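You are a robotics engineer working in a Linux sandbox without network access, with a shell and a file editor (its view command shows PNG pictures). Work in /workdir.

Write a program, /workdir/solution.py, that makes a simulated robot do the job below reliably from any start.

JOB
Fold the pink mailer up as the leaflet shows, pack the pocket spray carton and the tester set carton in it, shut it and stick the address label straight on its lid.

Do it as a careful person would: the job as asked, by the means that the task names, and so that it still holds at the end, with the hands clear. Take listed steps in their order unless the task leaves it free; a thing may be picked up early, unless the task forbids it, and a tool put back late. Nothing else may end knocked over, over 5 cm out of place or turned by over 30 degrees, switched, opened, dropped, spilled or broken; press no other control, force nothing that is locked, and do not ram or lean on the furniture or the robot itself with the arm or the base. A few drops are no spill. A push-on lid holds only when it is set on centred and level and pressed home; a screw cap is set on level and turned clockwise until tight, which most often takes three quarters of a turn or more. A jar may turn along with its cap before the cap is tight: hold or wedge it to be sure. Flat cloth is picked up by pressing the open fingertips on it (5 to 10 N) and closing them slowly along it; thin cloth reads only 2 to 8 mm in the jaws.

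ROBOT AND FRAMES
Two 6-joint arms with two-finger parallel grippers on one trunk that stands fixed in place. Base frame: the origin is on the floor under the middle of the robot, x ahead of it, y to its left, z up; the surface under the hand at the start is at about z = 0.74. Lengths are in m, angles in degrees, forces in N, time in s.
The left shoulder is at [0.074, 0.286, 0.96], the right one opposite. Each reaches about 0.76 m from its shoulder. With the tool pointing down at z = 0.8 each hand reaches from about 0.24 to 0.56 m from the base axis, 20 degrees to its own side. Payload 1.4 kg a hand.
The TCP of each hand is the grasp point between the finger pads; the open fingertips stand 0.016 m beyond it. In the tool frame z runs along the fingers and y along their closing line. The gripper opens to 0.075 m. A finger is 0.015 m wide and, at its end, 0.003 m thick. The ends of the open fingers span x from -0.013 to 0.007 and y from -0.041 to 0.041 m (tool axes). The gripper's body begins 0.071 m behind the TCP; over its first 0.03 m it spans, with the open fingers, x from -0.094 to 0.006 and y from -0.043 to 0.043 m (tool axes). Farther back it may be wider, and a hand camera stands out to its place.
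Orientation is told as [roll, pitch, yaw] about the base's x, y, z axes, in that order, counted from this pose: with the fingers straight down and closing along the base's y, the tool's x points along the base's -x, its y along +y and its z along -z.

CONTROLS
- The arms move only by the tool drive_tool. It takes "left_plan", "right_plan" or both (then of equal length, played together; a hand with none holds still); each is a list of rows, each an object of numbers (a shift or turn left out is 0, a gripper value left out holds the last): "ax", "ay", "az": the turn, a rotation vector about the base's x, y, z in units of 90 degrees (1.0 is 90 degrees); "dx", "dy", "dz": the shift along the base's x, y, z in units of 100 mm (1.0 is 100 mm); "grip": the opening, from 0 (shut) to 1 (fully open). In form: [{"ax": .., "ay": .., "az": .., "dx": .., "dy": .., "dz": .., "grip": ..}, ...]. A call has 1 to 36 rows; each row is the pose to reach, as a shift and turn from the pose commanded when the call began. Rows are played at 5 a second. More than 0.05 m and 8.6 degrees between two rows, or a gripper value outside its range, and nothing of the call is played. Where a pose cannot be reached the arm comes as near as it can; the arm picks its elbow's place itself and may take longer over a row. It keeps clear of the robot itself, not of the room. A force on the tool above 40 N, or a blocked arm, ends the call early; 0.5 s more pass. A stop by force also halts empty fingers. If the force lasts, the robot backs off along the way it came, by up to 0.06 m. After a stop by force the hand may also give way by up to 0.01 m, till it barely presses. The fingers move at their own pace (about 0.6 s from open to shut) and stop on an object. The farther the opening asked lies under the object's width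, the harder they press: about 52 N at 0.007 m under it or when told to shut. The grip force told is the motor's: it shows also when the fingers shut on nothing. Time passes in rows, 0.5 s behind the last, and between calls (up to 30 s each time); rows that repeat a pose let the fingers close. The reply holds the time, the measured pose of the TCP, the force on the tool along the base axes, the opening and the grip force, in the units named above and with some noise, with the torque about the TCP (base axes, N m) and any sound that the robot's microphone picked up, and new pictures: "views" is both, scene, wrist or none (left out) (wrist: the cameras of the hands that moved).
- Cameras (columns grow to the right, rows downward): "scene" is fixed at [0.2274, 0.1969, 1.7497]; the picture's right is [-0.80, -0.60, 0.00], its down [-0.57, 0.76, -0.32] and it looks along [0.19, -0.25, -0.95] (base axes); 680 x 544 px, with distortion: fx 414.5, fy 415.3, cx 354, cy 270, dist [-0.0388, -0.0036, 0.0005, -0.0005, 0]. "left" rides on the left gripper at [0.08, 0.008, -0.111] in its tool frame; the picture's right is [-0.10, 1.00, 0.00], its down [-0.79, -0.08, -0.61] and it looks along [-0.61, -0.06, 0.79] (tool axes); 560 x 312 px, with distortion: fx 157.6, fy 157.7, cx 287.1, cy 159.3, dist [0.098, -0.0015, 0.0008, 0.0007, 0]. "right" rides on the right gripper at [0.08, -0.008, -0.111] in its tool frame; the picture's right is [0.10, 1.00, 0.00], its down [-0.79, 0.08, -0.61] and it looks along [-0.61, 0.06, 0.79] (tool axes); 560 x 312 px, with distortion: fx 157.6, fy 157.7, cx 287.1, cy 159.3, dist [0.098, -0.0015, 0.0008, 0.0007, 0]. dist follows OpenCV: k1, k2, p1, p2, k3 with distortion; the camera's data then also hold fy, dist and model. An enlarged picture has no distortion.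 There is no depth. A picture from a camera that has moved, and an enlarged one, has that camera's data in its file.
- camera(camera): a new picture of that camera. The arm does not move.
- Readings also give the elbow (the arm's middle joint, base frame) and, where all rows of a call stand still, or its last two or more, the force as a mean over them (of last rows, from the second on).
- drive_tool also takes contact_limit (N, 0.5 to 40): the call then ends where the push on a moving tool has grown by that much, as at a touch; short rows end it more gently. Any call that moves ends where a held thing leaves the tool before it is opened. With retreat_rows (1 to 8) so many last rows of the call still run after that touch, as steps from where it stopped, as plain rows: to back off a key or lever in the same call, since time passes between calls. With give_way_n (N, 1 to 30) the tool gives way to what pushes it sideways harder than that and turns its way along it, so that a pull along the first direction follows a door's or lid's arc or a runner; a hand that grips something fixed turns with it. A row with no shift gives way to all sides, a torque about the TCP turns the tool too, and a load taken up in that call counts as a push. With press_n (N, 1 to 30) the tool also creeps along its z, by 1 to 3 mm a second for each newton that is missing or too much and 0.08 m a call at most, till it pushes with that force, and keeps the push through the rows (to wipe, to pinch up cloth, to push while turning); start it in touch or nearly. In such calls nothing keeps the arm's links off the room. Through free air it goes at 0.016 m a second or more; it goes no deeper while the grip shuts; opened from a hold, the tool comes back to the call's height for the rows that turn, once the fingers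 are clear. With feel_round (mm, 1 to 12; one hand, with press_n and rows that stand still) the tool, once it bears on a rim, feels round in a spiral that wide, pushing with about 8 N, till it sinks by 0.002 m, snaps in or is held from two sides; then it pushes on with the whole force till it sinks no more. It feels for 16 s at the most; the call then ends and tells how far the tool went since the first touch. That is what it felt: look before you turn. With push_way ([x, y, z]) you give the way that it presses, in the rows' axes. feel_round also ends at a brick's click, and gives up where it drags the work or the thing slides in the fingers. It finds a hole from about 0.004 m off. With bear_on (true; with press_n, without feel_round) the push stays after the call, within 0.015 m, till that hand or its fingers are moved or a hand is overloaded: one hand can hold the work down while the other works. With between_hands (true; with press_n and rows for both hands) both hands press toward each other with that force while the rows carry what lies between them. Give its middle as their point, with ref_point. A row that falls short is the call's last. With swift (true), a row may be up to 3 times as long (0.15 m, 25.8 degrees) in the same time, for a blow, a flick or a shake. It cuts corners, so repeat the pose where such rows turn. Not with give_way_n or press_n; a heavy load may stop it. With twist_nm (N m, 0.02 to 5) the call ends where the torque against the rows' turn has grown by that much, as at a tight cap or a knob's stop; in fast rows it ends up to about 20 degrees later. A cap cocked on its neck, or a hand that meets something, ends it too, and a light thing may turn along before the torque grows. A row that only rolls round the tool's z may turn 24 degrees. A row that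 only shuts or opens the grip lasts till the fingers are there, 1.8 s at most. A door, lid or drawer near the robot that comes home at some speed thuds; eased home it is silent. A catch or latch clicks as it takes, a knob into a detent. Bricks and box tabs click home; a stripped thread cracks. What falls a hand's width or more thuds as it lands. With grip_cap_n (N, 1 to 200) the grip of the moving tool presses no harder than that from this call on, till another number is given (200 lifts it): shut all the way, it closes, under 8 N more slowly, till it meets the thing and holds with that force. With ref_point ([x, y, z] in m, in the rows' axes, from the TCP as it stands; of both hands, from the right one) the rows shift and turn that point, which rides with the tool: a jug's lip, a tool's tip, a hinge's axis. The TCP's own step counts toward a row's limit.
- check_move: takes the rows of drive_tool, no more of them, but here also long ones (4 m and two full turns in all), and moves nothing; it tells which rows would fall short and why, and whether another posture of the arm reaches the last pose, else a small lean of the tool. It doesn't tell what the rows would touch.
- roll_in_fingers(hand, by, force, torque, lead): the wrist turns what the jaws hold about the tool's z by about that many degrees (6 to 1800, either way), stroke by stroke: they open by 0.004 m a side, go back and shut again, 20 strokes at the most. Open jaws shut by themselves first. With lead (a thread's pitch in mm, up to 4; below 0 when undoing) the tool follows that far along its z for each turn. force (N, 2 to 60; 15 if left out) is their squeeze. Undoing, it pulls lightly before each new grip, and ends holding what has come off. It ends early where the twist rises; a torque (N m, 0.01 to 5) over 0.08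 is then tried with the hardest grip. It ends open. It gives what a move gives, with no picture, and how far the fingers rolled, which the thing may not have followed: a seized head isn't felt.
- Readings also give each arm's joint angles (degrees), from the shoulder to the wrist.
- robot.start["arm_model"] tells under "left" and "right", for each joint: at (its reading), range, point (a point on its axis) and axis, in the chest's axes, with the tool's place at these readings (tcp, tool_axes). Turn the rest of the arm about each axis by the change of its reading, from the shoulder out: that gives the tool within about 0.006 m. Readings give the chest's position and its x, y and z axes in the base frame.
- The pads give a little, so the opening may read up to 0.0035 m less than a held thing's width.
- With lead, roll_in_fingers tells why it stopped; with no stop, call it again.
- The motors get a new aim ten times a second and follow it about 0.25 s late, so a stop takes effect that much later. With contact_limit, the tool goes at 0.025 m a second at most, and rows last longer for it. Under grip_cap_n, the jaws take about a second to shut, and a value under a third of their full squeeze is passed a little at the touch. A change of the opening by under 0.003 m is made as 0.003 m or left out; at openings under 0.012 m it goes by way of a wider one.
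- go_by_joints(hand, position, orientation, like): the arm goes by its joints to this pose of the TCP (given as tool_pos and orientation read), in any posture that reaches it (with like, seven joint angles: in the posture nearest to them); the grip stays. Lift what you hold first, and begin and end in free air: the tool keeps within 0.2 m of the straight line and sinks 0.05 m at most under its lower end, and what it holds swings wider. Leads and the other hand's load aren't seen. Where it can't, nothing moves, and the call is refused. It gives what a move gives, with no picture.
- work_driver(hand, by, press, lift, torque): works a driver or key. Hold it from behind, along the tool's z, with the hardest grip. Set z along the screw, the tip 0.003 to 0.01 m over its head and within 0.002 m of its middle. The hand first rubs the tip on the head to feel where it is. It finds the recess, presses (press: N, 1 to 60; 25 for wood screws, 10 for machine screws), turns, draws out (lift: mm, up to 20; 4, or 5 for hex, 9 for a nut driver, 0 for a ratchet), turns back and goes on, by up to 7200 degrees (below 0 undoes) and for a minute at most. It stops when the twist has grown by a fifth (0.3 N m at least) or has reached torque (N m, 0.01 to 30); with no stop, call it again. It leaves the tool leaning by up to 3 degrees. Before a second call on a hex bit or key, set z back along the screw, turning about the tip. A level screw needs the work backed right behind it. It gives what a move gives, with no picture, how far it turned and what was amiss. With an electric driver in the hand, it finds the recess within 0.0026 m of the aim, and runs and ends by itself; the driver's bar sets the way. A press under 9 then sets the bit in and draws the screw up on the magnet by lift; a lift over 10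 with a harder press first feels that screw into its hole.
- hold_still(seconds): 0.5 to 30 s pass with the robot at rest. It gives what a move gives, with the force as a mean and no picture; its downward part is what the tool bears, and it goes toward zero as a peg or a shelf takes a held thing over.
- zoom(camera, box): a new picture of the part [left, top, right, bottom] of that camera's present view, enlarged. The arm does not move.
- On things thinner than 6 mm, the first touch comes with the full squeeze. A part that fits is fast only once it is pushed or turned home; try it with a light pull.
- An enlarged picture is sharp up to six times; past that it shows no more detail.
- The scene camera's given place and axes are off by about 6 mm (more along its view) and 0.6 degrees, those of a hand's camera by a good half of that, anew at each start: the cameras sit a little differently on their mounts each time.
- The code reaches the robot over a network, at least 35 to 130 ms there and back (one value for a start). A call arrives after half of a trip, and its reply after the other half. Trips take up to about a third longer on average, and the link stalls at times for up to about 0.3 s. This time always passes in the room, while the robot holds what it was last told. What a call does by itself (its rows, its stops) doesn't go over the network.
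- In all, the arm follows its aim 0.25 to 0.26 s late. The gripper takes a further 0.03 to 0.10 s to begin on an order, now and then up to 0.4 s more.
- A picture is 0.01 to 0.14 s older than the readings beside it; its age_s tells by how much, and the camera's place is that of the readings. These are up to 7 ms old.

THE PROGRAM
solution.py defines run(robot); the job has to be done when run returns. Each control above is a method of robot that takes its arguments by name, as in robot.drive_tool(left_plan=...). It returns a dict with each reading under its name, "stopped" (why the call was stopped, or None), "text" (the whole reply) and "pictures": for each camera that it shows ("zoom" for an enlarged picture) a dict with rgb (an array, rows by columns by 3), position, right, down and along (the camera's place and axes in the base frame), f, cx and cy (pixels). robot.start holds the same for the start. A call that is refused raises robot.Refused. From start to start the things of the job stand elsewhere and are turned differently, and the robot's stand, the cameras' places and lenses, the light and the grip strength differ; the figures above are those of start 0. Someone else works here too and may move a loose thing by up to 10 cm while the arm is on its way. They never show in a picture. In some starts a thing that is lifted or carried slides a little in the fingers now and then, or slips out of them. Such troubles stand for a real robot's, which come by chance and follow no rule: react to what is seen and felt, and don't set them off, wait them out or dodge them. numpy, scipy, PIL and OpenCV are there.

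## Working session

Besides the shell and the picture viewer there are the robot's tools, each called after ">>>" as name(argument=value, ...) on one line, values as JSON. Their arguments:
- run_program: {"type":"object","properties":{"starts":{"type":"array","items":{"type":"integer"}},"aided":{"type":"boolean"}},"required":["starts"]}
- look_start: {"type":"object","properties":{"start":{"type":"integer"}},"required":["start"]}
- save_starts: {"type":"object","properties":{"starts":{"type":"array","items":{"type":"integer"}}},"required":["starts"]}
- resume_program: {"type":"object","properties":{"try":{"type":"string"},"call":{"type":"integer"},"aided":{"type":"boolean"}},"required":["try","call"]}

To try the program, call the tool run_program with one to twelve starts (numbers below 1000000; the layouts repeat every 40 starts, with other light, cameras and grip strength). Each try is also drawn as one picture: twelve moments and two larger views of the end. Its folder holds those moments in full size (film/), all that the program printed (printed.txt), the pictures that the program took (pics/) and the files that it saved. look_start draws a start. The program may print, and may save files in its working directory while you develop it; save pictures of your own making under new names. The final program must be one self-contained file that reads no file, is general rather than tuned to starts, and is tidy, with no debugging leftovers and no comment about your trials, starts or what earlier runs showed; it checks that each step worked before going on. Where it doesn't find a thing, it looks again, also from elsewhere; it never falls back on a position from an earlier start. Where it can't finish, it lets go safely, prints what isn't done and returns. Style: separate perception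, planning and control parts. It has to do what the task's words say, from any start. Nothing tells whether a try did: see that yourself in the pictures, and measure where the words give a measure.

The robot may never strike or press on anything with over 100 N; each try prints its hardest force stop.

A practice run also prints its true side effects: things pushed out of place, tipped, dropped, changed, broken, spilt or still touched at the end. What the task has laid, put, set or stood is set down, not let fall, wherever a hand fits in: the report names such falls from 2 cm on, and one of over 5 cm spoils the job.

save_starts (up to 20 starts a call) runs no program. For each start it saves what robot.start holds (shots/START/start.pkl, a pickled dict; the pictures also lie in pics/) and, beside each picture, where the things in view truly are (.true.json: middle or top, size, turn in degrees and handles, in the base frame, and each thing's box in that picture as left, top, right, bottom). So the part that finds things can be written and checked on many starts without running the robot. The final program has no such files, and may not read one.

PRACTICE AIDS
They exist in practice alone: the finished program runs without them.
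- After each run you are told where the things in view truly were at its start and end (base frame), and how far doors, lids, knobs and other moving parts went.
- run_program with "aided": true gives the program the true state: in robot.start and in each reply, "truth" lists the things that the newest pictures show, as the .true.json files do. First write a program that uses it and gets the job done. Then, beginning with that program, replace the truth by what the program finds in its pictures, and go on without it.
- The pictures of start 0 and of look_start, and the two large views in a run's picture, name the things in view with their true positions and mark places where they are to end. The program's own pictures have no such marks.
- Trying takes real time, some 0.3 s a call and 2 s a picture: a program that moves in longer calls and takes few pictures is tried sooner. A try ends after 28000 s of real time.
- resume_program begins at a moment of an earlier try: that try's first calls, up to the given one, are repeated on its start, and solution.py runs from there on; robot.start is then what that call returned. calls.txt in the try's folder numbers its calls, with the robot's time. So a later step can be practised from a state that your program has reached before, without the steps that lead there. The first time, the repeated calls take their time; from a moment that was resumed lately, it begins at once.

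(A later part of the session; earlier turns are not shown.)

View /workdir/runs/119_start4/snaps.png

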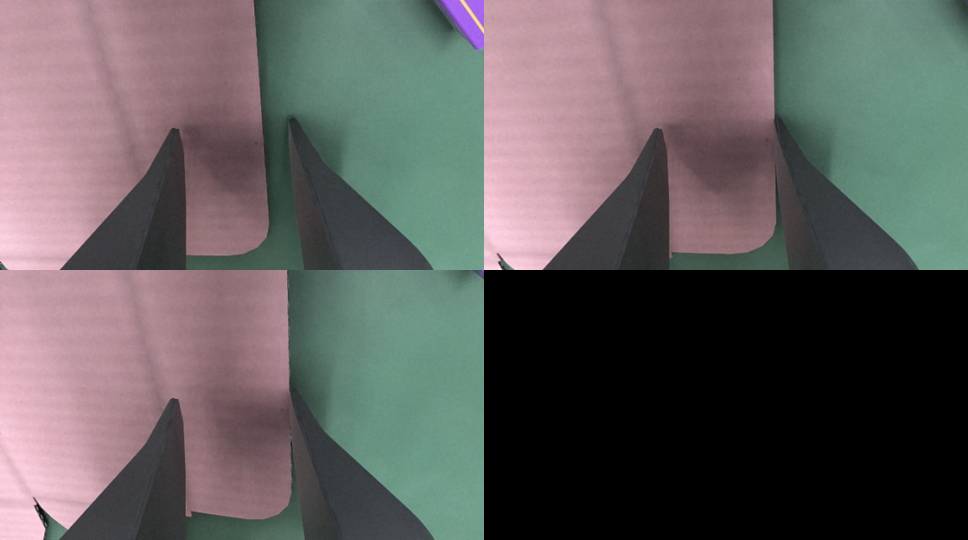

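```bash
cd /workdir; cat runs/119_start4/printed.txt | cut -c1-260; cat src/j_steps.py
```

```text
down: l[0 252 1] lag[0 0 2] F[-1 0 -2] g40 box[3 0 0]y0 
3: l[1 242 0] lag[-1 1 3] F[0 -7 -1] g41 box[3 0 0]y0 
4: l[1 242 1] lag[-1 0 2] F[0 -6 2] g41 box[3 0 0]y0 
5: l[1 240 24] lag[-1 1 1] F[-1 -5 1] g41 box[3 0 0]y0 B=3 L=4
6: l[1 222 52] lag[-1 16 -3] F[0 -1 1] g40 box[3 0 0]y0 B=-0 L=0
7: l[-1 222 72] lag[1 15 -8] F[-1 2 1] g40 box[3 0 0]y0 


# ============================================================== control: the steps

DRAG_FORCE = 13
CARTON_GRIP = 20
DOUBLE_WALL = 9
EAR_IN = 77


class Handling(Eyes):
    """Taking hold of the mailer and the cartons and moving them about."""

    def __init__(self, robot):
        super().__init__(robot)
        self.berth = None

    def strayed(self):
        """Whether the mailer has left the place that it was brought to."""
        return apart(self.base, self.berth) > 30

    def hold(self, hand, place):
        """Pinch the mailer at one of the GRIPS or press on its base, unless the hand does so already."""
        if self.holds.get(hand, [None])[0] == place:
            return

        def way():
            steeper = steepening(self.base)
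            return pinch_way(hand, place, self.folds, steeper) if place in GRIPS else hold_down_way(hand, steeper)

        self.park(OTHER[hand])
        stops = self.approach_mailer(hand, way)
        self.holds[hand] = place, (way()[0].tool - way()[1].tool)[:3, 3]
        self.go(hand, *stops)
        if place in GRIPS:
            self.require_card(hand)
            if self.strayed():
                self.slide(hand, [self.berth])

    def slide(self, hand, path):
        """Take the pinched mailer through these poses."""
        aim = self.rig[hand].aim
        held = inverse(self.base) @ aim.tool
        self.go(hand, Stop(), *(Stop(base @ held, speed=80) for base in path), Stop(push=aim.push))
        self.base = self.berth = path[-1]
        self.require_card(hand)

    def require_card(self, hand):
        require(0.6 < self.rig[hand].gap < 5, 'the fingers missed the card')

    def route(self, stage, mover):
        """The path to a better place for a stage, with cartons cleared off it; None if this one will do."""
        self.check_cartons()
        for _ in range(4):
            goal = stage.best_place(self.table, self.places)
            here, there = stage.rating(np.array([self.base, goal]), self.table, self.places)
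            stays = here < there + (2.5 if apart(self.base, goal) > 15 else 25)
            path = self.base[None] if stays else plan_slide(mover, self.base, goal, self.table, self.places)
            swept = np.vstack([stage.swept(path[-1:]), mover.swept(path)])
            blocking = [name for name in CARTONS if name in self.places
                        and in_the_way(name, self.places[name], swept)]
            if not blocking:
                break
            self.insist(self.put_aside, blocking[0], swept)
        return path if len(path) > 1 else None

    def drag(self, path):
        """Press both hands on the flat blank and draw it along as much of a path as they can."""
        tools, pressed = plan_drag(path, self.table, self.obstacles()), UP * -DRAG_FORCE
        for hand in HANDS:
            self.travel(hand, Stop(pose(UP * 35) @ tools[hand][0], 0))
        landings, pulls = {}, {}
        for hand in HANDS:
            down, steps = Stop(tools[hand][0], speed=LANDING), np.diff(tools[hand][:, :3, 3], axis=0)
            drags = steps / np.maximum(np.linalg.norm(steps, axis=1, keepdims=True), 3) * DRAG_FORCE / 2
            landings[hand] = [down.moved(UP * 16, speed=80), down, down.but(push=pressed)]
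            pulls[hand] = [Stop(tool, push=pressed + drag, speed=70) for tool, drag in zip(tools[hand][1:], drags)]
        self.move(landings)
        self.move({hand: pulls[hand] + [Stop(push=pressed)] for hand in HANDS}, in_step=True)
        self.base = path[len(tools['left']) - 1]
        self.move({hand: [Stop(self.rig[hand].tool), Stop(pose(UP * 40) @ self.rig[hand].tool)] for hand in HANDS})

    def lay_out_blank(self):
        stage, mover = wall_stage(), Stage(LID_LEFT, {}, {}, np.array([(0, 41, 0)]) + BASE_CORNERS / 2)
        for _ in range(8):
            self.find_blank()
            path = self.route(stage, mover)
            if path is None:
                self.berth = self.base
                return
            self.drag(path)
        raise Failure('the blank does not follow the hands')

    def bring(self, stage, hand, place):
        """Pinch the mailer and slide it to where there is room for a stage."""
        steeper = steepening(self.base)
        mover = Stage(stage.facing, self.folds, {hand: pinch_way(hand, place, self.folds, steeper)[-1:]})
        path = self.route(stage, mover)
        self.berth = self.base
        self.hold(hand, place)
        if path is not None:
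            self.slide(hand, path[1:])
        if steeper > 4:
            self.let_go(hand)

    def carton_room(self, name):
        return Room('left', hand_balls(CARTONS[name][1] + 20), self.obstacles(name) + mailer_blocks(self.base, self.folds))

    def draw_nearer(self, name):
        """Press on a carton that cannot be gripped where it lies, and slide it to a better place."""
        top = apply(self.places[name], UP * CARTONS[name][2])
        shift, rotation = plan_nudge(self.carton_room(name), self.table, top)
        pull = unit(shift)
        above, down, pressed = press_on(top, rotation, 7)
        self.travel('left', above.moved(UP * 15))
        self.go('left', above, down, pressed, pressed.moved(shift, push=pressed.push + pull * 3, speed=50),
                Stop(push=pressed.push))
        self.places[name] = pose(shift) @ self.places[name]
        self.back_off('left', UP * 40)

    def has_carton(self, name):
        return abs(self.rig['left'].gap - CARTONS[name][1]) < 6

    def pick_up(self, name, goal_of):
        """Lift a carton by a grip that suits its goal. Gives the tool in its axes, and the goal."""
        def plan():
            return plan_carry(self.carton_room(name), name, self.places[name], goal_of())

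        def way():
            ease, held, _ = plan()
            require(ease >= 0, f'the {name} carton cannot be reached')
            grip = Stop(held, CARTONS[name][1] + 20, speed=50)
            return [grip.moved(UP * 35), grip]

        for _ in range(4):
            if plan()[0] < 0:
                self.draw_nearer(name)
                self.look_at(name)
        grip, = self.approach('left', lambda: self.look_at(name), way, (SHAPES[name], self.places[name], {}))
        place = self.places[name]
        grip = grip.placed(refine_with_height(self.rig.view('left'), SHAPES[name], place) @ inverse(place))
        self.go('left', grip.moved(UP * 24), grip)
        self.go('left', Stop(gap=0, rest=1.2), grip_cap_n=CARTON_GRIP)
        self.go('left', grip.moved(UP * 25, gap=0))
        return plan()[1:]

    @contextmanager
    def carrying(self, name, held):
        """The moves inside take a lifted carton to its goal, where it is let go; or else it is put back."""
        arm, origin = self.rig['left'], self.places.pop(name)
        arm.cargo = carton_balls(name, held)
        try:
            require(self.has_carton(name), f'the {name} carton slipped from the fingers')
            yield
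        except Failure:
            self.places[name] = origin
            if self.has_carton(name):
                above, low = setting_way(origin, held, 25)
                self.travel('left', above)
                self.go('left', low)
            raise
        finally:
            arm.cargo = NO_BALLS
            self.go('left', Stop(gap=CARTONS[name][1] + 5, rest=0.6), grip_cap_n=FULL_GRIP)
            self.back_off('left', (arm.tool @ inverse(held))[:3, 2] * 80)

    def set_down(self, name, low):
        require(self.has_carton(name), f'the {name} carton slipped from the fingers')
        self.go('left', low)

    def put_aside(self, name, swept):
        self.park('right')
        self.look_at(name)
        spot = plan_parking(self.carton_room(name), name, self.table, self.places, swept)
        held, goal = self.pick_up(name, lambda: spot)
        with self.carrying(name, held):
            above, low = setting_way(pose(UP * 1.5) @ goal, held, 25)
            self.travel('left', above)
            self.set_down(name, low)
            self.places[name] = goal
        self.look_at(name)
        self.park('left')


class Job(Handling):
    """The steps of the leaflet. Each looks at what it has done and fails if that is not right."""

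    def __init__(self, robot):
        super().__init__(robot)
        self.label_grip = None

    def raise_back_wall(self):
        flat = self.folds.get('back', 0) < 10
        self.hold('right', 'base')
        if flat and self.strayed():
            self.lay_out_blank()
            self.hold('right', 'base')
        self.look('left')
        with self.folding(['scene', 'right'], ['back'], WALLS_UP['back'], range(0, 101, 4)):
            if flat:
                pinch, swing = prise_way()
                self.work('left', pinch)
                self.require_card('left')
                self.play('left', swing + back_wall_way())
            else:
                self.work('left', back_wall_way())
        require(self.folds['back'] > 70, 'the back wall does not stand')

    def get_under_front_wall(self, under):
        """The left hand tilts the mailer by its lid for the right one, and then holds it down."""
        self.hold('left', 'lid')
        self.look('right')
        self.travel('right', under[0].placed(self.base))
        tilt, standing = tilt_way(self.folds, steepening(self.base)), self.folds['back']
        self.play('left', tilt)
        self.play('right', under[1:])
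        self.play('left', tilt[-2:-1])
        self.let_go('left')
        self.folds['back'] = 88
        self.work('left', hold_down_way('left', steepening(self.base)))
        self.folds['back'] = standing - 4
        self.holds['left'] = 'base', UP * 14

    def raise_front_wall(self):
        under, rise, bend = front_wall_way()
        with self.folding(['scene', 'right'], ['front'], WALLS_UP['front'], range(0, 101, 4)):
            if self.folds.get('front', 0) < 25:
                self.get_under_front_wall(under)
            else:
                self.hold('left', 'base')
                self.work('right', under)
            self.play('right', rise)
            self.play('left', step_back_way(steepening(self.base)))
            self.holds['left'] = 'base', vec(0, -18, 22)
            self.play('right', bend)
            self.folds.update(FRONT_EARS_SPRUNG)
        require(self.folds['front'] > 72, 'the front wall does not stand')

    def fold_ear(self, hand, wall):
        ear = f'{wall} ear{MARK[hand]}'
        self.hold(OTHER[hand], 'lid' if (hand, wall) == ('right', 'back') else 'front')
        self.look(hand)
        with self.folding([hand], [ear], 90, range(0, 125, 5)):
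            self.work(hand, ear_way(hand, wall))
        require(self.folds[ear] > EAR_IN, f'a {wall} ear does not stay in')

    def fold_ears(self, hand):
        front, back = (f'{wall} ear{MARK[hand]}' for wall in ('front', 'back'))
        if self.folds.get(front, 0) < EAR_IN:
            self.fold_ear(hand, 'front')
        if self.folds.get(back, 0) < EAR_IN:
            self.fold_ear(hand, 'back')
            self.measure([hand], [front], range(0, 125, 5), 20)
        if self.folds[front] < EAR_IN:
            self.fold_ear(hand, 'front')

    def scoop_side_flap(self, hand):
        """The other hand lifts the mailer, so that this one gets under the flap."""
        holder, (way, lifts) = OTHER[hand], scoop_way(hand)
        held = self.rig[holder].aim
        loose = held.but(push=(0, 0, 0), speed=80)
        self.travel(hand, way[0].placed(self.base))
        self.go(holder, loose, loose.moved(UP * lifts[0]))
        self.play(hand, way[1:2])
        self.move({holder: [loose.moved(UP * lift, speed=200) for lift in lifts[2:]],
                   hand: [stop.placed(self.base).but(speed=200) for stop in way[2:]]}, in_step=True)
        self.go(holder, loose.but(speed=LANDING), held.moved(self.base[:3, 1] * -2 * (hand == 'right')))
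        self.require_card(holder)

    def seat_tab(self, hand):
        """Lean on the inner wall, then free the outer one: the pad drags the tab into its slot."""
        holder, arm = OTHER[hand], self.rig[hand]
        outward = self.base[:3, 0] * -SIDE[hand]
        held, leaning = self.rig[holder].aim, Stop(arm.tool, push=outward * 7.5 + arm.tool[:3, 2] * 6 - UP * 5)
        self.move({hand: [leaning], holder: [Stop(push=outward * -4 - UP * 12)]})
        self.go(hand, leaning.moved(outward * 4 - UP * 2, gap=15, rest=0.8))
        self.move({hand: [Stop(arm.tool)], holder: [held]})
        self.go(hand, Stop(gap=24, rest=0.4))
        self.back_off(hand, arm.tool[:3, 2] * -75)

    def roll_side_wall(self, hand):
        flap = [name + MARK[hand] for name in ('outer', 'top', 'inner')]
        self.hold(OTHER[hand], 'lid' if hand == 'right' else 'front')
        self.look(hand)
        self.rig.heard = ''
        curled = self.folds.get(flap[0], 0) > 20
        *roll, squeeze = roll_way(hand, curled)
        with self.folding([hand], flap, 90, (0, 25, 50, 90)):
            if curled:
                self.work(hand, roll)
            else:
                self.scoop_side_flap(hand)
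                self.play(hand, roll)
            self.play(hand, [squeeze])
            if self.rig[hand].gap > DOUBLE_WALL:
                self.play(hand, [*roll[-2:], squeeze])
            require(self.rig[hand].gap > CARD * 2, 'the fingers missed the side wall')
            self.seat_tab(hand)
        require(self.folds[flap[0]] > 80, 'a side wall does not stay up')
        self.folds.update(side_folded(hand))

    def lock_side_wall(self, hand):
        if 'click' not in self.rig.heard:
            self.hold(OTHER[hand], 'lid' if hand == 'right' else 'front')
            self.look(hand)
            self.work(hand, click_way(hand))
        require('click' in self.rig.heard, 'a side wall does not lock')
        self.park(hand)

    def pack(self, name):
        self.park('right')
        self.look('left')
        self.look_at(name)
        if not in_tray(name, self.places[name], self.base):
            held, goal = self.pick_up(name, lambda: packed_place(name, self.base))
            goal = inverse(self.base) @ goal
            with self.carrying(name, held):
                self.set_down(name, *self.approach_mailer('left', lambda: setting_way(goal, held, 70), True))
                self.places[name] = self.base @ pose(goal[:3, 3] * (1, 1, 0) + UP * RESTING_HEIGHT[name])
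            self.look_at(name)
        require(in_tray(name, self.places[name], self.base), f'the {name} carton is not in the mailer')
        del self.places[name]

    def fold_wing(self, hand):
        wing = 'wing' + MARK[hand]
        self.hold(OTHER[hand], 'tuck')
        self.look(hand)
        with self.folding([hand], [wing], 100, range(0, 135, 5), 130):
            self.work(hand, wing_way(hand))
        require(self.folds[wing] > 85, 'a wing does not stay in')
        self.park(hand)

    def fold_tuck(self, hand):
        self.hold(hand, 'tuck')
        with self.folding([hand], ['tuck'], 42, range(0, 95, 5), 170):
            self.play(hand, tuck_way(hand))
            del self.holds[hand]
        require(self.folds['tuck'] > 25, 'the tuck flap does not stay bent')

    def shut_lid(self, hand):
        way = self.approach_mailer(hand, lambda: lid_way(hand, self.folds))
        with self.folding([hand], ['lid'], 90, range(0, 95, 5), 50):
            self.go(hand, *way, grip_cap_n=10)
            self.go(hand, Stop(), grip_cap_n=FULL_GRIP)
            self.folds.update(SHUT)
        if self.folds['lid'] < 66:
            self.folds.update({'tuck': 55, 'wing+': 100, 'wing-': 100})
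        require(self.folds['lid'] > 84, 'the lid does not stay shut')
        self.park(hand)

    def take_label(self):
        grip = self.label_grip
        self.look('right')
        self.go('right', *self.approach(
            'right', lambda: self.look_at('label'), lambda: grip.take_way() + grip.peel_way()))

    def lay_label(self):
        arm, way = self.rig['right'], [stop.placed(LABEL_SPOT) for stop in self.label_grip.lay_way()]
        arm.cargo = self.label_grip.label_balls()
        self.go('right', *self.approach_mailer('right', lambda: way, True))
        arm.cargo = NO_BALLS

    def press_label(self):
        self.go('right', *self.approach('right', self.look_at_lid, smooth_way))
        label = self.look_at_lid()[1]
        require(on_lid(inverse(self.base) @ label), 'the label does not lie straight on the lid')

    def get_ready(self):
        self.insist(self.calibrate, HIGH_LOOKS)
        self.find_things()
        self.insist(self.lay_out_blank)
        self.insist(self.calibrate, CLOSE_LOOKS)

    def fold_walls(self):
        self.insist(self.raise_back_wall)
        self.insist(self.raise_front_wall)

    def fold_sides(self):
        for hand in ('right', 'left'):
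            self.insist(self.bring, side_stage(hand), OTHER[hand], 'front')
            self.insist(self.fold_ears, hand, tries=4)
            self.insist(self.roll_side_wall, hand)
            self.insist(self.lock_side_wall, hand)
        self.folds.update(TRAY)

    def pack_cartons(self):
        for name in CARTONS:
            self.insist(self.pack, name, tries=4)

    def shut(self):
        hand, self.label_grip = plan_finish(self.table, self.places['label'])
        self.insist(self.bring, lid_stage(hand, self.label_grip), OTHER[hand], 'tuck')
        self.insist(self.fold_wing, hand)
        self.insist(self.fold_wing, OTHER[hand])
        self.insist(self.fold_tuck, hand)
        self.insist(self.shut_lid, hand)

    def label(self):
        self.insist(self.take_label)
        self.insist(self.lay_label, tries=1)
        self.insist(self.press_label, tries=2)
```

```bash
cd /workdir; cat src/g_ctrl.py src/h_job.py src/k_run.py
```

```text
# ============================================================== control

ROWS_PER_SECOND = 5
ROWS_PER_CALL = 36
JOINT_STIFFNESS = vec(80, 80, 80, 10, 10, 10)
JOINT_FRICTION = vec(0.3, 0.5, 0.35, 0.25, 0.15, 0.08)
UNSEEN_GIVE = 0.1
MOST_GIVE = 15
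MOST_LAG = 102
TURN_SPEED = 36
SHORTFALL = 0.035
NO_BALLS = np.zeros((0, 4))


def missed_by(text):
    return max(map(float, re.findall(r'short by ([\d.]+) m', text)), default=0)


class Arm:
    """One arm: what its motors read, what it was told, and how far both are from the truth."""

    def __init__(self, hand):
        self.hand = hand
        self.offsets = np.zeros(6)
        self.mount = np.zeros(6)
        self.sag = np.zeros(6)
        self.cargo = NO_BALLS
        self.reading = self.gap = self.command = self.aim = None

    def balls(self, gap):
        """The balls in tool axes that fill the hand and what it carries."""
        return np.vstack([hand_balls(gap), self.cargo])

    def update(self, reply):
        hand = self.hand
        angles = Rotation.from_euler('xyz', reply[hand + '_orientation'], degrees=True)
        self.reading = pose(vec(*reply[hand + '_tool_pos']) * 1000, angles.as_matrix() @ DOWN)
        self.gap = reply[hand + '_finger_gap'] * 1000

    def relax(self):
        """Take the measured pose as the commanded one, as the robot does after a stop."""
        self.command = self.reading
        self.aim = Stop(self.tool, self.aim.gap if self.aim else min(self.gap, FULL_GAP))

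    def recalibrate(self, offsets, mount):
        self.offsets, self.mount = offsets, mount
        self.aim = Stop(self.shifted(self.command, offsets - self.sag), self.aim.gap)

    def learn_sag(self, rate=0.6):
        """In free air, what the joints lag behind their aim is made up for from now on."""
        if joint_room(self.hand, self.reading) > 2:
            self.sag = np.clip(self.sag + rate * self.give, -2, 2)

    def shifted(self, tool, offsets):
        joints = joints_for(self.hand, tool)
        return tool_pose(self.hand, joints + offsets) @ inverse(tool_pose(self.hand, joints)) @ tool

    @property
    def give(self):
        """How far the joints lie behind their command because of a load."""
        return joints_for(self.hand, self.command) - joints_for(self.hand, self.reading) - self.sag

    @property
    def tool(self):
        return self.shifted(self.reading, self.offsets - UNSEEN_GIVE * self.give)

    @property
    def tip(self):
        return apply(self.tool, TIP)

    @property
    def lag(self):
        """How far the fingertips are from where they were sent."""
        return apply(self.aim.tool, TIP) - self.tip

    @property
    def load(self):
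        """The force that the fingertips exert, from how far the soft joints give way."""
        torques = JOINT_STIFFNESS * np.radians(self.give)
        slopes = tip_slopes(self.hand, joints_for(self.hand, self.reading)) / JOINT_FRICTION
        return np.linalg.lstsq(slopes.T, torques / JOINT_FRICTION, rcond=None)[0]

    def push_for(self, shift):
        """The added force that moves the fingertips by `shift` under an unchanged load."""
        slopes = tip_slopes(self.hand, joints_for(self.hand, self.reading))
        return np.linalg.solve(slopes / JOINT_STIFFNESS @ slopes.T, shift / 1000)

    def command_for(self, stop):
        joints, give = joints_for(self.hand, stop.tool), 0
        if stop.push.any():
            slopes = tip_slopes(self.hand, joints)
            give = np.degrees(stop.push @ slopes / JOINT_STIFFNESS) * (1 + UNSEEN_GIVE)
            lag = 1000 * np.linalg.norm(slopes @ np.radians(give))
            give /= max(1, np.linalg.norm(give) / MOST_GIVE, lag / MOST_LAG)
        return self.shifted(stop.tool, nearest_in_range(self.hand, joints + give + self.sag - self.offsets) - joints)

    def legs(self, stops, least=None):
        """For each stop, the stops that lead there, one for each row and no fewer than `least` says."""
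        here, legs = self.aim, []
        for stop, fewest in zip(stops, least or [1] * len(stops)):
            rows = []
            there = stop.but(tool=here.tool if stop.tool is None else stop.tool,
                             gap=here.gap if stop.gap is None else stop.gap)
            start, end = apply(here.tool, TIP), apply(there.tool, TIP)
            swing = turn_of(there.tool[:3, :3] @ here.tool[:3, :3].T)
            first, last = self.command_for(here), self.command_for(there)
            count = int(np.ceil(max(
                ROWS_PER_SECOND * np.linalg.norm(end - start) / there.speed,
                ROWS_PER_SECOND * np.linalg.norm(swing) / TURN_SPEED,
                np.linalg.norm(there.push - here.push) / 3,
                np.linalg.norm((last - first)[:3, 3]) / 42,
                np.linalg.norm(turn_of(last[:3, :3] @ first[:3, :3].T)) / 7.8, fewest) - 0.01))
            for part in np.arange(1, count + 1) / count:
                rows.append(Stop(
                    tip_at(start + (end - start) * part, turn(swing * part) @ here.tool[:3, :3]),
                    here.gap + (there.gap - here.gap) * part,
                    here.push + (there.push - here.push) * part))
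            legs.append(rows + rows[-1:] * round(there.rest * ROWS_PER_SECOND))
            here = there
        return legs

    def plan(self, rows):
        """The rows as drive_tool takes them."""
        keys = ('dx', 'dy', 'dz', 'ax', 'ay', 'az', 'grip')
        plan, swing = [], vec(0, 0, 0)
        for row in rows:
            command = self.command_for(row)
            before, swing = swing, turn_of(command[:3, :3] @ self.command[:3, :3].T)
            if np.linalg.norm(swing - before) > 180:
                swing = swing - 360 * unit(swing)
            values = *(command - self.command)[:3, 3] / 100, *swing / 90, np.clip(row.gap / FULL_GAP, 0, 1)
            plan.append(dict(zip(keys, map(float, values))))
        return plan


class Rig:
    """Both arms and the cameras, in true millimetres."""

    def __init__(self, robot):
        self.robot = robot
        self.arms = {hand: Arm(hand) for hand in HANDS}
        self.scene_place = vec(*robot.start['pictures']['scene']['position']) * 1000
        self.scene_error = np.eye(4)
        self.gains = {camera: white_balance(picture['rgb'])
                      for camera, picture in robot.start['pictures'].items()}
        self.heard = ''
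        self.take(robot.start)
        for arm in self.arms.values():
            arm.relax()

    def __getitem__(self, hand):
        return self.arms[hand]

    def take(self, reply):
        for hand, arm in self.arms.items():
            if hand + '_tool_pos' in reply:
                arm.update(reply)
        self.heard += reply['text']
        return reply

    def move(self, ways, in_step=False, resumes=6, **options):
        """Play each hand's stops, `in_step` stop by stop; False if that was cut short."""
        least = None
        if in_step:
            least = [max(map(len, pair)) for pair in zip(*(self[hand].legs(ways[hand]) for hand in HANDS))]
        rows = {hand: sum(self[hand].legs(stops, least), []) for hand, stops in ways.items()}
        count = max(map(len, rows.values()))
        rows = {hand: way + way[-1:] * (count - len(way)) for hand, way in rows.items()}
        for first in range(0, count, ROWS_PER_CALL):
            plans = {hand + '_plan': self[hand].plan(way[first:first + ROWS_PER_CALL])
                     for hand, way in rows.items()}
            try:
                reply = self.take(self.robot.drive_tool(**plans, **options))
            except self.robot.Refused:
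                return False
            text, stopped = reply['text'], reply['stopped']
            cut = re.search(r'(?:stopped in|the arm can:) row (\d+)', stopped or text)
            played = min(count, first + (int(cut[1]) if cut else ROWS_PER_CALL))
            for hand, way in rows.items():
                self[hand].aim, self[hand].command = way[played - 1], self[hand].command_for(way[played - 1])
            if cut or stopped:
                rest = {hand: rows.get(hand, [])[played:] or [arm.aim] for hand, arm in self.arms.items()}
                for hand, arm in self.arms.items():
                    if stopped or hand + ' hand out of reach' in text:
                        arm.relax()
                short = missed_by(text)
                if not stopped and played == count:
                    return short < SHORTFALL
                harmless = 'held thing left' in stopped if stopped else short < SHORTFALL
                return harmless and resumes > 0 and self.move(rest, resumes=resumes - 1, **options)
        return True

    def would_miss(self, hand, stops):
        """By how many metres the robot would keep the hand from these stops."""
        picked = stops[::-(len(stops) // ROWS_PER_CALL + 1)][::-1]
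        try:
            text = self.robot.check_move(**{hand + '_plan': self[hand].plan(picked)})['text']
        except self.robot.Refused:
            return 0.001
        return max(0.001, missed_by(text)) if 'fall short' in text else 0

    def view(self, camera, box=None):
        """A new picture, placed where its camera truly is as far as that is known."""
        if box is None:
            picture = self.robot.camera(camera=camera)['pictures'][camera]
        else:
            picture = self.robot.zoom(camera=camera, box=[int(b) for b in box])['pictures']['zoom']
        return self.placed(camera, picture)

    def placed(self, camera, picture):
        view = View(picture, self.gains[camera])
        if camera == 'scene':
            view.frame = self.scene_error @ view.told
        else:
            arm = self[camera]
            view.hand, view.reading, view.gap = camera, arm.reading, arm.gap
            view.frame = camera_place(view, arm.tool, arm.mount)
        for hand, arm in self.arms.items():
            view.hide_behind(*whole_arm_balls(hand, arm.tool, arm.balls(arm.gap)))
        return view

    def place_again(self, view):
        """Put an earlier picture where the newest calibration says that it was taken."""
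        if view.hand:
            arm = self[view.hand]
            view.frame = camera_place(view, arm.shifted(view.reading, arm.offsets), arm.mount)
        else:
            view.frame = self.scene_error @ view.told


# ============================================================== control: the job

FULL_GRIP = 200


class Hands:
    """Moves of the two hands about the mailer and the other things."""

    def __init__(self, robot):
        self.rig = Rig(robot)
        self.base = None
        self.folds = {}
        self.table = None
        self.places = {}
        self.holds = {}

    def move(self, ways, **options):
        require(self.rig.move(ways, **options), 'a hand was stopped on its way')

    def go(self, hand, *stops, **options):
        self.move({hand: list(stops)}, **options)

    def obstacles(self, *left_out):
        blocks = [thing_block(name, place) for name, place in self.places.items() if name not in left_out]
        return blocks + [self.table] * (self.table is not None)

    def room(self, hand, gap=FULL_GAP):
        other = self.rig[OTHER[hand]]
        blocks = [TABLE_TOP, *self.obstacles()]
        if self.base is not None:
            blocks += mailer_blocks(self.base, self.folds)
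        return Room(hand, self.rig[hand].balls(gap), blocks, arm_balls(
            other.hand, other.aim.tool[None], np.vstack([GUARD_BALL, hand_balls(other.gap)])),
            self.table if len(self.rig[hand].cargo) else None)

    def travel(self, hand, goal):
        """Through free air to a stop."""
        arm = self.rig[hand]
        gap = arm.aim.gap if goal.gap is None or len(arm.cargo) else goal.gap
        room = self.room(hand, max(gap, arm.gap))
        best = np.inf, None
        for path in plan_travel(room, arm.aim.tool, goal.tool)[:6]:
            gaps = np.interp(range(len(path)), (len(path) * 0.3, len(path) * 0.7), (arm.aim.gap, gap))
            way = [Stop(tool, opening, speed=190) for tool, opening in zip(path, gaps)] + [Stop(goal.tool, gap)]
            best = min(best, (self.rig.would_miss(hand, way), way), key=lambda option: option[0])
            if best[0] == 0:
                break
        require(best[0] < SHORTFALL, f'the {hand} hand cannot get where it is needed')
        self.go(hand, *best[1])
        arm.learn_sag()

    def park(self, *hands):
        for hand in hands:
            self.let_go(hand)
            goal = plan_rest(hand, self.rig.scene_place)
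            if np.linalg.norm((self.rig[hand].aim.tool - goal)[:3, 3]) > 5:
                self.travel(hand, Stop(goal))

    def play(self, hand, way, **options):
        self.go(hand, *(stop.placed(self.base) for stop in way), **options)

    def work(self, hand, way, **options):
        """Go to the start of a way that is given in the mailer's axes and follow it."""
        self.travel(hand, way[0].placed(self.base))
        self.play(hand, way[1:], **options)

    def back_off(self, hand, shift):
        """Ease the push, then draw back."""
        here = Stop(self.rig[hand].tool)
        self.go(hand, here, here.moved(shift))

    def let_go(self, hand):
        """Free the mailer from a hand that pinches it or presses on it."""
        if hand in self.holds:
            place, way_back = self.holds.pop(hand)
            here = Stop(self.rig[hand].tool)
            self.go(hand, here, *[here.but(gap=44, rest=0.4)] * (place in GRIPS),
                    here.moved(self.base[:3, :3] @ way_back, speed=100))

    def stand_clear(self):
        """Take the load off both hands, free them and park them."""
        for hand in HANDS:
            arm = self.rig[hand]
            arm.cargo = NO_BALLS
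            with suppress(Failure):
                cramped = Room(hand, hand_balls(arm.gap), []).clearances(arm.tool[None]).min() < 30
                self.go(hand, Stop(about(arm.tip, (0, 15 * cramped, 0)) @ arm.tool), grip_cap_n=FULL_GRIP)
                pinches = arm.aim.gap < arm.gap - 0.5
                if hand not in self.holds and (pinches or self.room(hand).clearances(arm.tool[None]).min() < 5):
                    self.go(hand, Stop(gap=min(arm.gap + 14, FULL_GAP), rest=0.4))
                    self.back_off(hand, UP * 15 - arm.tool[:3, 2] * 50)
        for hand in HANDS * 2:
            with suppress(Failure):
                self.park(hand)

    def insist(self, step, *details, tries=3):
        """Do a step, which checks its own result, until it has worked."""
        for attempt in range(1, tries + 1):
            try:
                return step(*details)
            except Failure:
                if attempt == tries:
                    raise
                self.stand_clear()


def run(robot):
    job = Job(robot)
    to_do = {'laying out the blank': job.get_ready, 'raising the front and back walls': job.fold_walls,
             'folding the side walls': job.fold_sides, 'packing the cartons': job.pack_cartons,
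             'shutting the lid': job.shut, 'sticking on the label': job.label}
    try:
        for name in list(to_do):
            to_do[name]()
            del to_do[name]
    except (Failure, robot.Refused) as trouble:
        print(f'Stopped because {trouble}. Not done: {", ".join(to_do)}.')
    job.stand_clear()
```

```bash
cd /workdir; cat dev/harness.py 2>/dev/null || ls dev; cat dev/mk.py
```

```text
import pickle, time, sys
np.set_printoptions(precision=1, suppress=True, linewidth=220)
OUT = []; LAST = {}; KNOWN = {}; SEEN = {}; OPT = dict(split=(), quiet=False)
NAMES = {'pink mailer ' + k: v for k, v in {'front wall': 'front', 'back wall': 'back', 'lid': 'lid', 'tuck flap': 'tuck', **{f'{s} {a}': b + m for s, m in (('left', '-'), ('right', '+')) for a, b in (('front ear', 'front ear'), ('back ear', 'back ear'), ('outer wall', 'outer'), ('wall top', 'top'), ('inner wall', 'inner'), ('lid wing', 'wing'))}}.items()}
SHORT = {'front': 'F', 'back': 'B', 'lid': 'L', 'tuck': 'T', **{a + m: b + m for m in '+-' for a, b in (('front ear', 'fe'), ('back ear', 'be'), ('outer', 'o'), ('top', 't'), ('inner', 'i'), ('wing', 'w'))}}
def log(line, show=False):
    open('log.txt', 'a').write(line + '\n')
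    if show or OPT.get('verbose'): print(line)
def note(*a):
    print(*[round(float(x), 2) if isinstance(x, (float, np.floating)) else x for x in a])
def absorb(t):
    if t is None: return
    LAST['truth'] = t = t['things'] if isinstance(t, dict) else t
    SEEN.update({x['name']: x for x in t}); KNOWN.update({NAMES[x['name']]: x['now'] for x in t if x['name'] in NAMES})
def angles(every=False):
    was = LAST.setdefault('shown', {}); o = []
    for k, v in sorted(KNOWN.items()):
        if abs(v - was.get(k, 0)) >= 1.5 or (every and abs(v) > 1.5): o.append(f'{SHORT[k]}={v:.0f}'); was[k] = v
    return ' '.join(o)
def true_place(name):
    t = SEEN[name]; return LAST.get('gauge', np.eye(4)) @ flat_pose(t['centre'][0] * 1000, t['centre'][1] * 1000, t['yaw'])
def true_base(): return true_place('pink mailer')
class Spy:
    def __init__(s, robot): s.robot = robot; s.start = robot.start; s.Refused = robot.Refused; s.n = 0; absorb(robot.start.get('truth'))
    def __getattr__(s, name):
        def call(**kw):
            r = getattr(s.robot, name)(**kw); s.n += 1
            absorb(r.get('truth') or None)
            if 'time_s' in r: LAST['t'] = r['time_s']
            ex = [l for l in r['text'].split('\n') if l and not l.startswith(('left_', 'right_', 'chest', 'time_s', 'left joints', 'right joints', 'truth', 'stops so far'))]
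            if r.get('stopped'): OUT.append(f'!!STOP@{s.n + (STATE["call"] if STATE else 0)}(' + r['stopped'][:70] + ')')
            elif name == 'check_move':
                if 'short' in r['text']: OUT.append('check(' + r['text'][r['text'].find('(') + 1:][:40] + f' {missed_by(r["text"])})'); open('checks.txt', 'a').write(r['text'] + '\n')
            elif ex and name not in ('camera', 'zoom'): OUT.append('!(' + ';'.join(e.replace('out of reach, approached as far as the arm can', 'short')[:70] for e in ex) + ')')
            return r
        return call
def st(job, tag, *hands):
    aided = LAST.get('truth') is not None
    if aided: [job.rig.robot.camera(camera=c) for c in (*hands[:1], 'scene')]
    base = np.eye(4) if job.base is None else job.base; inv = inverse(base); out = ''
    def I(v): return '[' + ' '.join(str(int(round(x))) for x in v) + ']'
    for h in hands:
        a = job.rig[h]; out += f' {h[0]}{I(apply(inv, a.tip))} lag{I(inv[:3,:3] @ a.lag)} F{I(inv[:3,:3] @ a.load)} g{a.gap:.0f}'
    if aided and 'pink mailer' in SEEN and job.base is not None:
        m = SEEN['pink mailer']; out += f' box{I(apply(inv, true_base()[:3, 3] + UP * (m["centre"][2] * 1000 - 741)))}y{wrap(yaw_of(true_base()) - yaw_of(base)):.0f}' + (f't{m["tilt"]}' if m['tilt'] else '')
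    print(f'{tag}:{out} {angles()}')
def save(job, name):
    r = job.rig
    d = dict(arms={h: dict(sag=r[h].sag, offsets=r[h].offsets, mount=r[h].mount, command=r[h].command, aim=(r[h].aim.tool, r[h].aim.gap, r[h].aim.push)) for h in HANDS},
             known=KNOWN, seen=SEEN, scene_error=r.scene_error, scene_place=r.scene_place, call=r.robot.n + (STATE['call'] if STATE else 0),
             heard='click' * ('click' in r.heard), gains=r.gains, table=job.table and vars(job.table),
             job={k: v for k, v in job.__dict__.items() if k not in ('rig', 'survey', 'scene', 'table', 'overviews', 'label_grip') and not callable(v)})
    if job.label_grip: g = job.label_grip; d['grip'] = (g.slope, g.askew, g.flip)
    pickle.dump(d, open(name + '.pkl', 'wb')); log(f"[{name} {d['call']}]")
def trace(job, *names):
    """print the state after these methods; ways of steps named in OPT['split'] stop by stop"""
    for name in names:
        def wrapped(*a, _f=getattr(job, name), _n=name, **k):
            hands = [h for h in a[:1] if isinstance(h, str) and h in HANDS]
            if _n == 'let_go' and a[0] not in job.holds: return
            try: return _f(*a, **k)
            finally: st(job, ' '.join([_n] + [x for x in a[1:] if isinstance(x, str)]), *hands)
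        setattr(job, name, wrapped)
def slowly(job, hand, way, marks=None, tag=''):
    job.travel(hand, way[0].placed(job.base))
    for k, s in enumerate(way[1:], 1):
        job.play(hand, [s])
        if (marks is None and s.rest) or (marks and k in marks) or k == len(way) - 1: st(job, f'{tag}{k}', hand)
def begin(robot, kind=None):
    spy = Spy(robot)
    if STATE:
        spy.start = dict(spy.hold_still(seconds=0.5)); spy.start['pictures'] = {'scene': spy.camera(camera='scene')['pictures']['scene']}
    job = (kind or globals().get('Job', Eyes))(spy)
    if STATE:
        for h in HANDS: job.rig[h].__dict__.update(STATE['arms'][h]); job.rig[h].aim = Stop(*job.rig[h].aim)
        job.rig.scene_error = STATE['scene_error']; job.rig.gains = STATE['gains']; job.rig.heard = STATE.get('heard', ''); job.__dict__.update(STATE['job']); job.overviews = []
        if 'grip' in STATE: job.label_grip = LabelGrip(*STATE['grip'])
        if STATE['table']: job.table = Table.__new__(Table); job.table.__dict__.update(STATE['table'])
        KNOWN.update(STATE.get('known', {})); SEEN.update(STATE.get('seen', {}))
        LAST['gauge'] = getattr(job, 'gauge', np.eye(4)); angles()
    job.scene = job.rig.placed('scene', spy.start['pictures']['scene'])
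    return job
SNAPS = []
def snap(job, cam='scene', size=150, box=None):
    if cam == 'scene': v = job.rig.view('scene', job.scene.box_round(apply(job.base, [(a * size, b * size, c) for a in (-1, 1) for b in (-1, 1) for c in (0, 100)])))
    else: v = job.rig.view(cam, box)
    h = 270; SNAPS.append(cv2.resize(v.rgb, (v.rgb.shape[1] * h // v.rgb.shape[0], h), interpolation=cv2.INTER_AREA))
    rows, row = [], []
    for im in SNAPS:
        if sum(i.shape[1] for i in row) + im.shape[1] > 1100: rows.append(row); row = []
        row.append(im)
    rows = [np.hstack(r) for r in rows + [row]]; w = max(r.shape[1] for r in rows)
    cv2.imwrite('snaps.png', np.vstack([np.pad(r, ((0, 0), (0, w - r.shape[1]), (0, 0))) for r in rows])[..., ::-1])
    return v
def set_gauge(job):
    job.rig.view('scene'); LAST['gauge'] = np.eye(4); job.gauge = LAST['gauge'] = job.base @ inverse(true_base())
TRUE_NAMES = dict(spray='pocket spray carton', tester='tester set carton', label='address label')
def cheat(job):
    job.rig.view('scene'); job.base = true_base(); job.folds.update(KNOWN)
def errors(job):
    for k, n in TRUE_NAMES.items():
        if k in job.places and n in SEEN: t = true_place(n); print(k, job.places[k][:2, 3], 'err', (job.places[k] - t)[:2, 3], round(wrap(yaw_of(job.places[k]) - yaw_of(t), 180 + 180 * (k == 'label'))), end='; ')
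    print()

def P(b): return f'({b[0,3]:.0f},{b[1,3]:.0f},{yaw_of(b):.0f})'
def verr(job, names=()):
    if LAST.get('truth') is None or 'pink mailer' not in SEEN: return ''
    e = inverse(true_base()) @ job.base
    return f'<{e[0,3]:.0f},{e[1,3]:.0f},{yaw_of(e):.0f}' + ''.join(f' {SHORT[k]}{v:.0f}/{KNOWN[k]:.0f}' for k, v in job.folds.items() if k in KNOWN and (k in names or abs(v - KNOWN[k]) > (14 if k[:3] in ('top', 'inn') else 8))) + '>'
def watch(job, override=False, keep=True):
    """log vision errors and step results; optionally put the truth in its place"""
    aided = LAST.get('truth') is not None; last = []; out = OUT; G = globals()
    def calls(): return job.rig.robot.n + (STATE['call'] if STATE else 0)
    def flush(show=False):
        o = []
        for x in out:
            x = x.replace("the arm would meet the robot's bo", 'BO').replace('the arm would meet the other arm', 'OTHER')
            key = re.sub(r'row \d+', '', x)[:22]
            if not (o and x[:1] in 'c!' and key == o[-1][0]): o.append((key, x))
        log(' '.join(x for _, x in o), show); out.clear()
    def wrap_method(name, f): g = getattr(job, name); setattr(job, name, lambda *a, **k: f(g, *a, **k))
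    def mview(g, *a, **k):
        v = g(*a, **k); last[:] = [v]; LAST['before'] = (job.base, dict(job.folds)); return v
    def dump(tag, v=None, **more):
        v = v or (last and last[0])
        if aided: job.rig.robot.camera(camera='scene')
        if not (keep and v): return
        pickle.dump(dict(tag=tag, rgb=v.rgb, frame=v.frame, focal=v.focal, centre=v.centre, dist=v.distortion, clear=v.clear, hand=v.hand, gains=job.rig.gains[v.hand or 'scene'], before=LAST.get('before'),
                         got=(job.base, dict(job.folds)), base=true_base() if aided else job.base, folds=dict(KNOWN), **more), open(f'view{calls():04d}.pkl', 'wb'))
    def look(g, hand):
        try: r = g(hand)
        except Failure as e: out.append('LOST'); dump(('look',)); raise
        dump(('look',)); out.append(hand[0] + verr(job))
        if override: job.base = true_base(); job.folds.update(KNOWN)
        return MAILER, job.base, job.folds
    def measure(g, hand, creases, angles, *a):
        g(hand, creases, angles, *a); dump(('measure', creases, angles)); out.append('m' + (verr(job, creases[:1]) or f'{job.folds[creases[0]]:.0f}'))
        if override: job.base = true_base(); job.folds.update(KNOWN)
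    def thing_error(name, place):
        if aided and TRUE_NAMES[name] in SEEN:
            e = inverse(true_place(TRUE_NAMES[name])) @ place; out.append(f'{name[:2]}<{e[0,3]:.0f},{e[1,3]:.0f},{wrap(yaw_of(e), 180):.0f}>')
    def look_at(g, name): r = g(name); thing_error(name, r[1]); return r
    def look_at_lid(g): r = g(); thing_error('label', r[1]); out.append('on' + P(inverse(job.base) @ r[1])); return r
    def find_things(g):
        g()
        for n in SHAPES: thing_error(n, job.places[n])
    def stand_clear(g):
        if sys.exc_info()[0] is Failure:
            out.append(f'CLEAR@{calls()}({sys.exc_info()[1]})')
            if OPT.get('snap_fail', True) and len(SNAPS) < 12 and job.base is not None: snap(job)
        g()
    def insist(g, step, *a, **k):
        def logged(*a):
            tag = ' '.join([step.__name__] + [x[0] if x in HANDS else x for x in a if isinstance(x, str)])
            try: r = step(*a)
            except Failure as e:
                out.insert(0, f'FAIL {tag}: {e}'); out.append(angles()); flush(True)
                if OPT.get('stop'): snap(job); raise SystemExit
                raise
            if step.__name__ == 'calibrate' and aided: set_gauge(job)
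            out.insert(0, tag + (P(job.base) if step.__name__ in ('lay_out_blank', 'bring') else '')); out.append(angles()); flush(); return r
        return g(logged, *a, **k)
    for n, f in dict(mailer_view=mview, look=look, measure=measure, look_at=look_at, look_at_lid=look_at_lid, find_things=find_things, insist=insist, stand_clear=stand_clear).items(): wrap_method(n, f)
    moved = G['was_moved']
    def was_moved(views, shape, base, folds={}):
        r = moved(views, shape, base, folds)
        if r: out.append('MOVED'); dump(('moved', shape.colour), views[0], place=base)
        return r and not override
    G['was_moved'] = was_moved
    return out
def verdict(job):
    if LAST.get('truth') is None: return
    for c in ('left', 'right', 'scene'): job.rig.robot.camera(camera=c)
    inv = inverse(true_base()); o = f't={LAST["t"]:.0f} ' + ' '.join(f'{SHORT[k]}{v:.0f}' for k, v in sorted(KNOWN.items()) if abs(v - 90) > 4 and k[:4] != 'wing')
    for k, n in TRUE_NAMES.items():
        if n in SEEN: o += f' {k[:2]}{P(inv @ true_place(n))}z{SEEN[n]["centre"][2] * 1000 - 740:.0f}'
    log('END ' + o, True)
PHASES = ['get_ready', 'fold_walls', 'fold_sides', 'pack_cartons', 'shut', 'label']
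def phases(job, last=99):
    """run the job from the saved step on, saving after each step, up to step `last`"""
    count = [0, 0]; job.done = getattr(job, 'done', 0); insist = job.insist
    def counted(step, *a, **k):
        if count[1]: return insist(step, *a, **k)
        count[0] += 1
        if count[0] <= job.done: return
        if count[0] > last: raise SystemExit
        if count[0] == job.done + 1 and count[0] > 14 and STATE and STATE['job']['done'] == job.done: job.folds = dict(keep)
        count[1] = 1; insist(step, *a, **k); count[1] = 0; job.done = count[0]
        if count[0] >= 3 and OPT.get('save', True): save(job, f's{count[0]}')
    job.insist = counted; keep = dict(job.folds)
    if job.done: job.find_things = lambda: None
    try:
        for p in PHASES: getattr(job, p)()
    except Failure as e: log(f'GAVE UP in step {count[0]}: {e}', True)
    except SystemExit: return
    job.stand_clear(); verdict(job)
"""mk.py experiment.py [run/state]: build a practice solution.py"""
import sys, glob, pickle, base64
src = ''.join(open(f).read() for f in sorted(glob.glob('/workdir/src/*.py')))
src += open('/workdir/dev/harness.py').read()
if len(sys.argv) > 2:
    raw = open(f'/workdir/runs/{sys.argv[2]}.pkl', 'rb').read(); print('resume at call', pickle.loads(raw)['call'])
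    src += f'import base64\nSTATE = pickle.loads(base64.b64decode({base64.b64encode(raw)!r}))\n'
else: src += 'STATE = None\n'
src += open(sys.argv[1]).read()
compile(src, 'solution.py', 'exec'); open('/workdir/solution.py', 'w').write(src)
```

```bash
cd /workdir; cat src/i_eyes.py
```

```text
# ============================================================== control: looking

FINGERTIP_BOX = (200, 100, 380, 200)
HIGH_LOOKS = [(170, 0, 10, 0), (70, 15, 10, -60)]
CLOSE_LOOKS = [(50, 0, 10, 0), (50, 45, 10, 0), (60, 15, 25, 20), (60, 10, 0, -70), (110, 10, 5, 0)]
SEARCH_SPOTS = [(480, 60), (480, 300), (330, 330), (600, 200)]


class Eyes(Hands):
    """Looking for things, and finding out how far the robot is from what it reads."""

    def __init__(self, robot):
        super().__init__(robot)
        self.survey = Survey(self.rig)
        self.overviews = [self.rig.placed(*entry) for entry in robot.start['pictures'].items()]

    def look_from(self, hand, spot, height, inward, forward, yaw):
        rotation = lean(hand, inward, forward, yaw)
        tool = tip_at(spot + UP * height - rotation[:, 2] * (1, 1, 0) * 40, rotation)
        self.travel(hand, Stop(within_reach(hand, tool), FULL_GAP))
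        return self.rig.view(hand)

    def find(self, shape, yaws, views, hands, height=TABLE, least=0.5):
        """Search the whole table in these pictures, then with the hands' cameras until the thing is there."""
        for hand, (x, y) in [(None, (0, 0))] + [(hand, spot) for spot in SEARCH_SPOTS for hand in hands]:
            if hand:
                views = [self.look_from(hand, vec(x, SIDE[hand] * y, TABLE), 200, 0, 12, 0)]
                self.park(hand)
            rough, score = search(views, shape, yaws, height=height) if views else (None, 0)
            if score > least:
                return refine(views, shape, rough)[0]
        raise Failure(f'the {shape.colour} thing is nowhere to be seen')

    def overview(self):
        """The scene camera's picture with both hands out of the way."""
        self.park(*HANDS)
        self.overviews.append(self.rig.view('scene'))
        return self.overviews[-1]

    def find_blank(self):
        self.base = self.find(MAILER, range(0, 360, 6), [self.overview()], HANDS)

    def calibrate(self, looks):
        """Picture the flat blank from the scene camera and from several poses of each hand."""
        survey, rough = self.survey, looks is HIGH_LOOKS
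        self.find_blank()
        survey.blank_lies_at(self.base)
        rim = MAILER.points('outline', self.base, {})
        survey.add_picture(self.rig.view('scene', self.overviews[-1].box_round(rim)), True)
        for hand in HANDS:
            used = 0
            for k, look in enumerate(looks):
                view = self.look_from(hand, apply(survey.blank, (0, 20, 0)), *look)
                used += survey.add_picture(view, rough)
                if rough:
                    self.overviews.append(view)
                elif k % 3 == 0:
                    survey.add_fingertips(self.rig.view(hand, FINGERTIP_BOX))
                survey.settle()
            self.park(hand)
            require(used >= len(looks) / 2, f'the {hand} camera does not make out the blank')
        self.base, after = survey.blank, locate([self.overview()], MAILER, survey.blank)
        if after and apart(after[0], self.base) > 8:
            survey.forget_placing()
            raise Failure('the blank was moved')

    def find_thing(self, name, views):
        if name == 'label':
            self.places[name] = self.find(SHAPES[name], range(-180, 0, 9), views, ['right'], TABLE + FEEDER[2], 0.72)
        else:
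            self.places[name] = self.find(SHAPES[name], range(0, 180, 9), views, ['left'])

    def find_things(self):
        for view in self.overviews:
            self.rig.place_again(view)
        for name in SHAPES:
            self.find_thing(name, self.overviews)
        self.look_at('label')
        self.table = Table(self.overviews, self.obstacles() + mailer_blocks(self.base, {}))

    def loose_folds(self):
        """The creases that may have sprung a little, with the degrees by which they may be off."""
        if self.folds.get('inner-', 0) > 80:
            return {'lid': 3, **{name: 6 for name in ('tuck', 'wing+', 'wing-') if name in self.folds}}
        return {name: 3 for name in WALLS_UP if name in self.folds}

    def view_of(self, hand, point, *lean_of_hand):
        self.let_go(hand)
        self.travel(hand, Stop(plan_look(self.room(hand), point, *lean_of_hand), FULL_GAP))
        return self.rig.view(hand)

    def mailer_view(self, camera, height=20):
        middle, crosswise = self.base[:3, 3] + UP * height, abs(self.base[0, 0])
        if camera == 'left' and crosswise > 0.7 and 'right' not in self.holds:
            return self.view_of(camera, middle + (-110, -40, 0), 5)
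        if camera in HANDS:
            return self.view_of(camera, middle + (-55 * crosswise, SIDE[camera] * 50, 0), 35)
        surroundings = apply(self.base, np.c_[arc((0, 0), 250, 0, 330, 12), np.zeros(12)])
        return self.rig.view('scene', self.overview().box_round(surroundings))

    def spot_mailer(self, views):
        found = locate(views, MAILER, self.base, self.folds, self.loose_folds())
        if found:
            self.base, self.folds = found
        return bool(found)

    def look(self, hand):
        """Find the mailer anew with this hand's camera, if need be with the scene camera's help."""
        if not self.spot_mailer([self.mailer_view(hand)]):
            self.park(hand)
            views = [self.rig.view('scene'), self.look_from(hand, self.base[:3, 3], 300, 20, 12, 0)]
            require(self.spot_mailer(views) and self.spot_mailer([self.mailer_view(hand)]),
                    'the mailer is not where it was')
        return MAILER, self.base, self.folds

    def measure(self, cameras, creases, angles, height):
        views = [self.mailer_view(camera, height) for camera in cameras]
        self.base, self.folds = fit_fold(views, self.base, self.folds, self.loose_folds(), creases, angles)

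    @contextmanager
    def folding(self, cameras, creases, aim, angles, height=20):
        """Whether the moves inside go well or not, the creases that they bend are measured afterwards."""
        try:
            yield
        except Failure:
            self.stand_clear()
        self.folds = {**self.folds, **dict.fromkeys(creases, aim)}
        self.measure(cameras, creases, angles, height)

    def look_at(self, name):
        """Find a carton or the label anew from close by; search the table if it is gone."""
        hand, shape = 'right' if name == 'label' else 'left', SHAPES[name]
        for attempt in range(4):
            place = self.places[name]
            view = self.view_of(hand, place[:3, 3], 10 * attempt)
            view.clear &= 1 - view.cover([apply(panel_frames(self.base, self.folds)['front'], PANELS['front'].outline)])
            found = locate([view], shape, place)
            if found:
                self.places[name] = found[0]
                if apart(found[0], place) < 40:
                    return shape, found[0], {}
            else:
                self.find_thing(name, [self.overview()] * (attempt % 2 == 0))
        raise Failure(f'the {name} cannot be made out')

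    def check_cartons(self):
        """Look again at those of the waiting cartons that seem to have been moved."""
        waiting = [name for name in CARTONS if name in self.places]
        views = [self.rig.view('scene')] if waiting else []
        for name in waiting:
            if agreement(views, SHAPES[name], self.places[name]) < -0.2:
                self.look_at(name)
                self.park('left')

    def look_at_lid(self):
        """Find the label that lies on the shut mailer, and the mailer under it."""
        for inward in (0, 25):
            meant = self.base @ LABEL_SPOT
            views = [self.view_of('right', meant[:3, 3], inward)]
            found = locate(views, SHAPES['label'], meant)
            if found:
                bases = self.base, found[0] @ inverse(LABEL_SPOT)
                self.base = max((refine(views, MAILER, base, self.folds) for base in bases),
                                key=lambda fit: fit[2])[0]
                return SHAPES['label'], found[0], {}
        raise Failure('the label is not seen on the lid')

    def approach(self, hand, sight, way_of, seen=None):
        """Go to the start of a way that is given in a thing's axes, and give the rest of it.

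        `sight` looks at the thing, unless it was just `seen`, and again if it seems moved on arrival."""
        before = None
        for _ in range(4):
            shape, place, folds = seen or sight()
            way = [stop.placed(place) for stop in way_of()]
            self.travel(hand, way[0])
            confirmed = before is not None and apart(before, place) < 6
            if confirmed or not was_moved([self.rig.view(hand)], shape, place, folds):
                return way[1:]
            before, seen = place, None
        raise Failure('a thing does not lie still')

    def approach_mailer(self, hand, way_of, looked=False):
        seen = (MAILER, self.base, self.folds) if looked else None
        return self.approach(hand, lambda: self.look(hand), way_of, seen)
```

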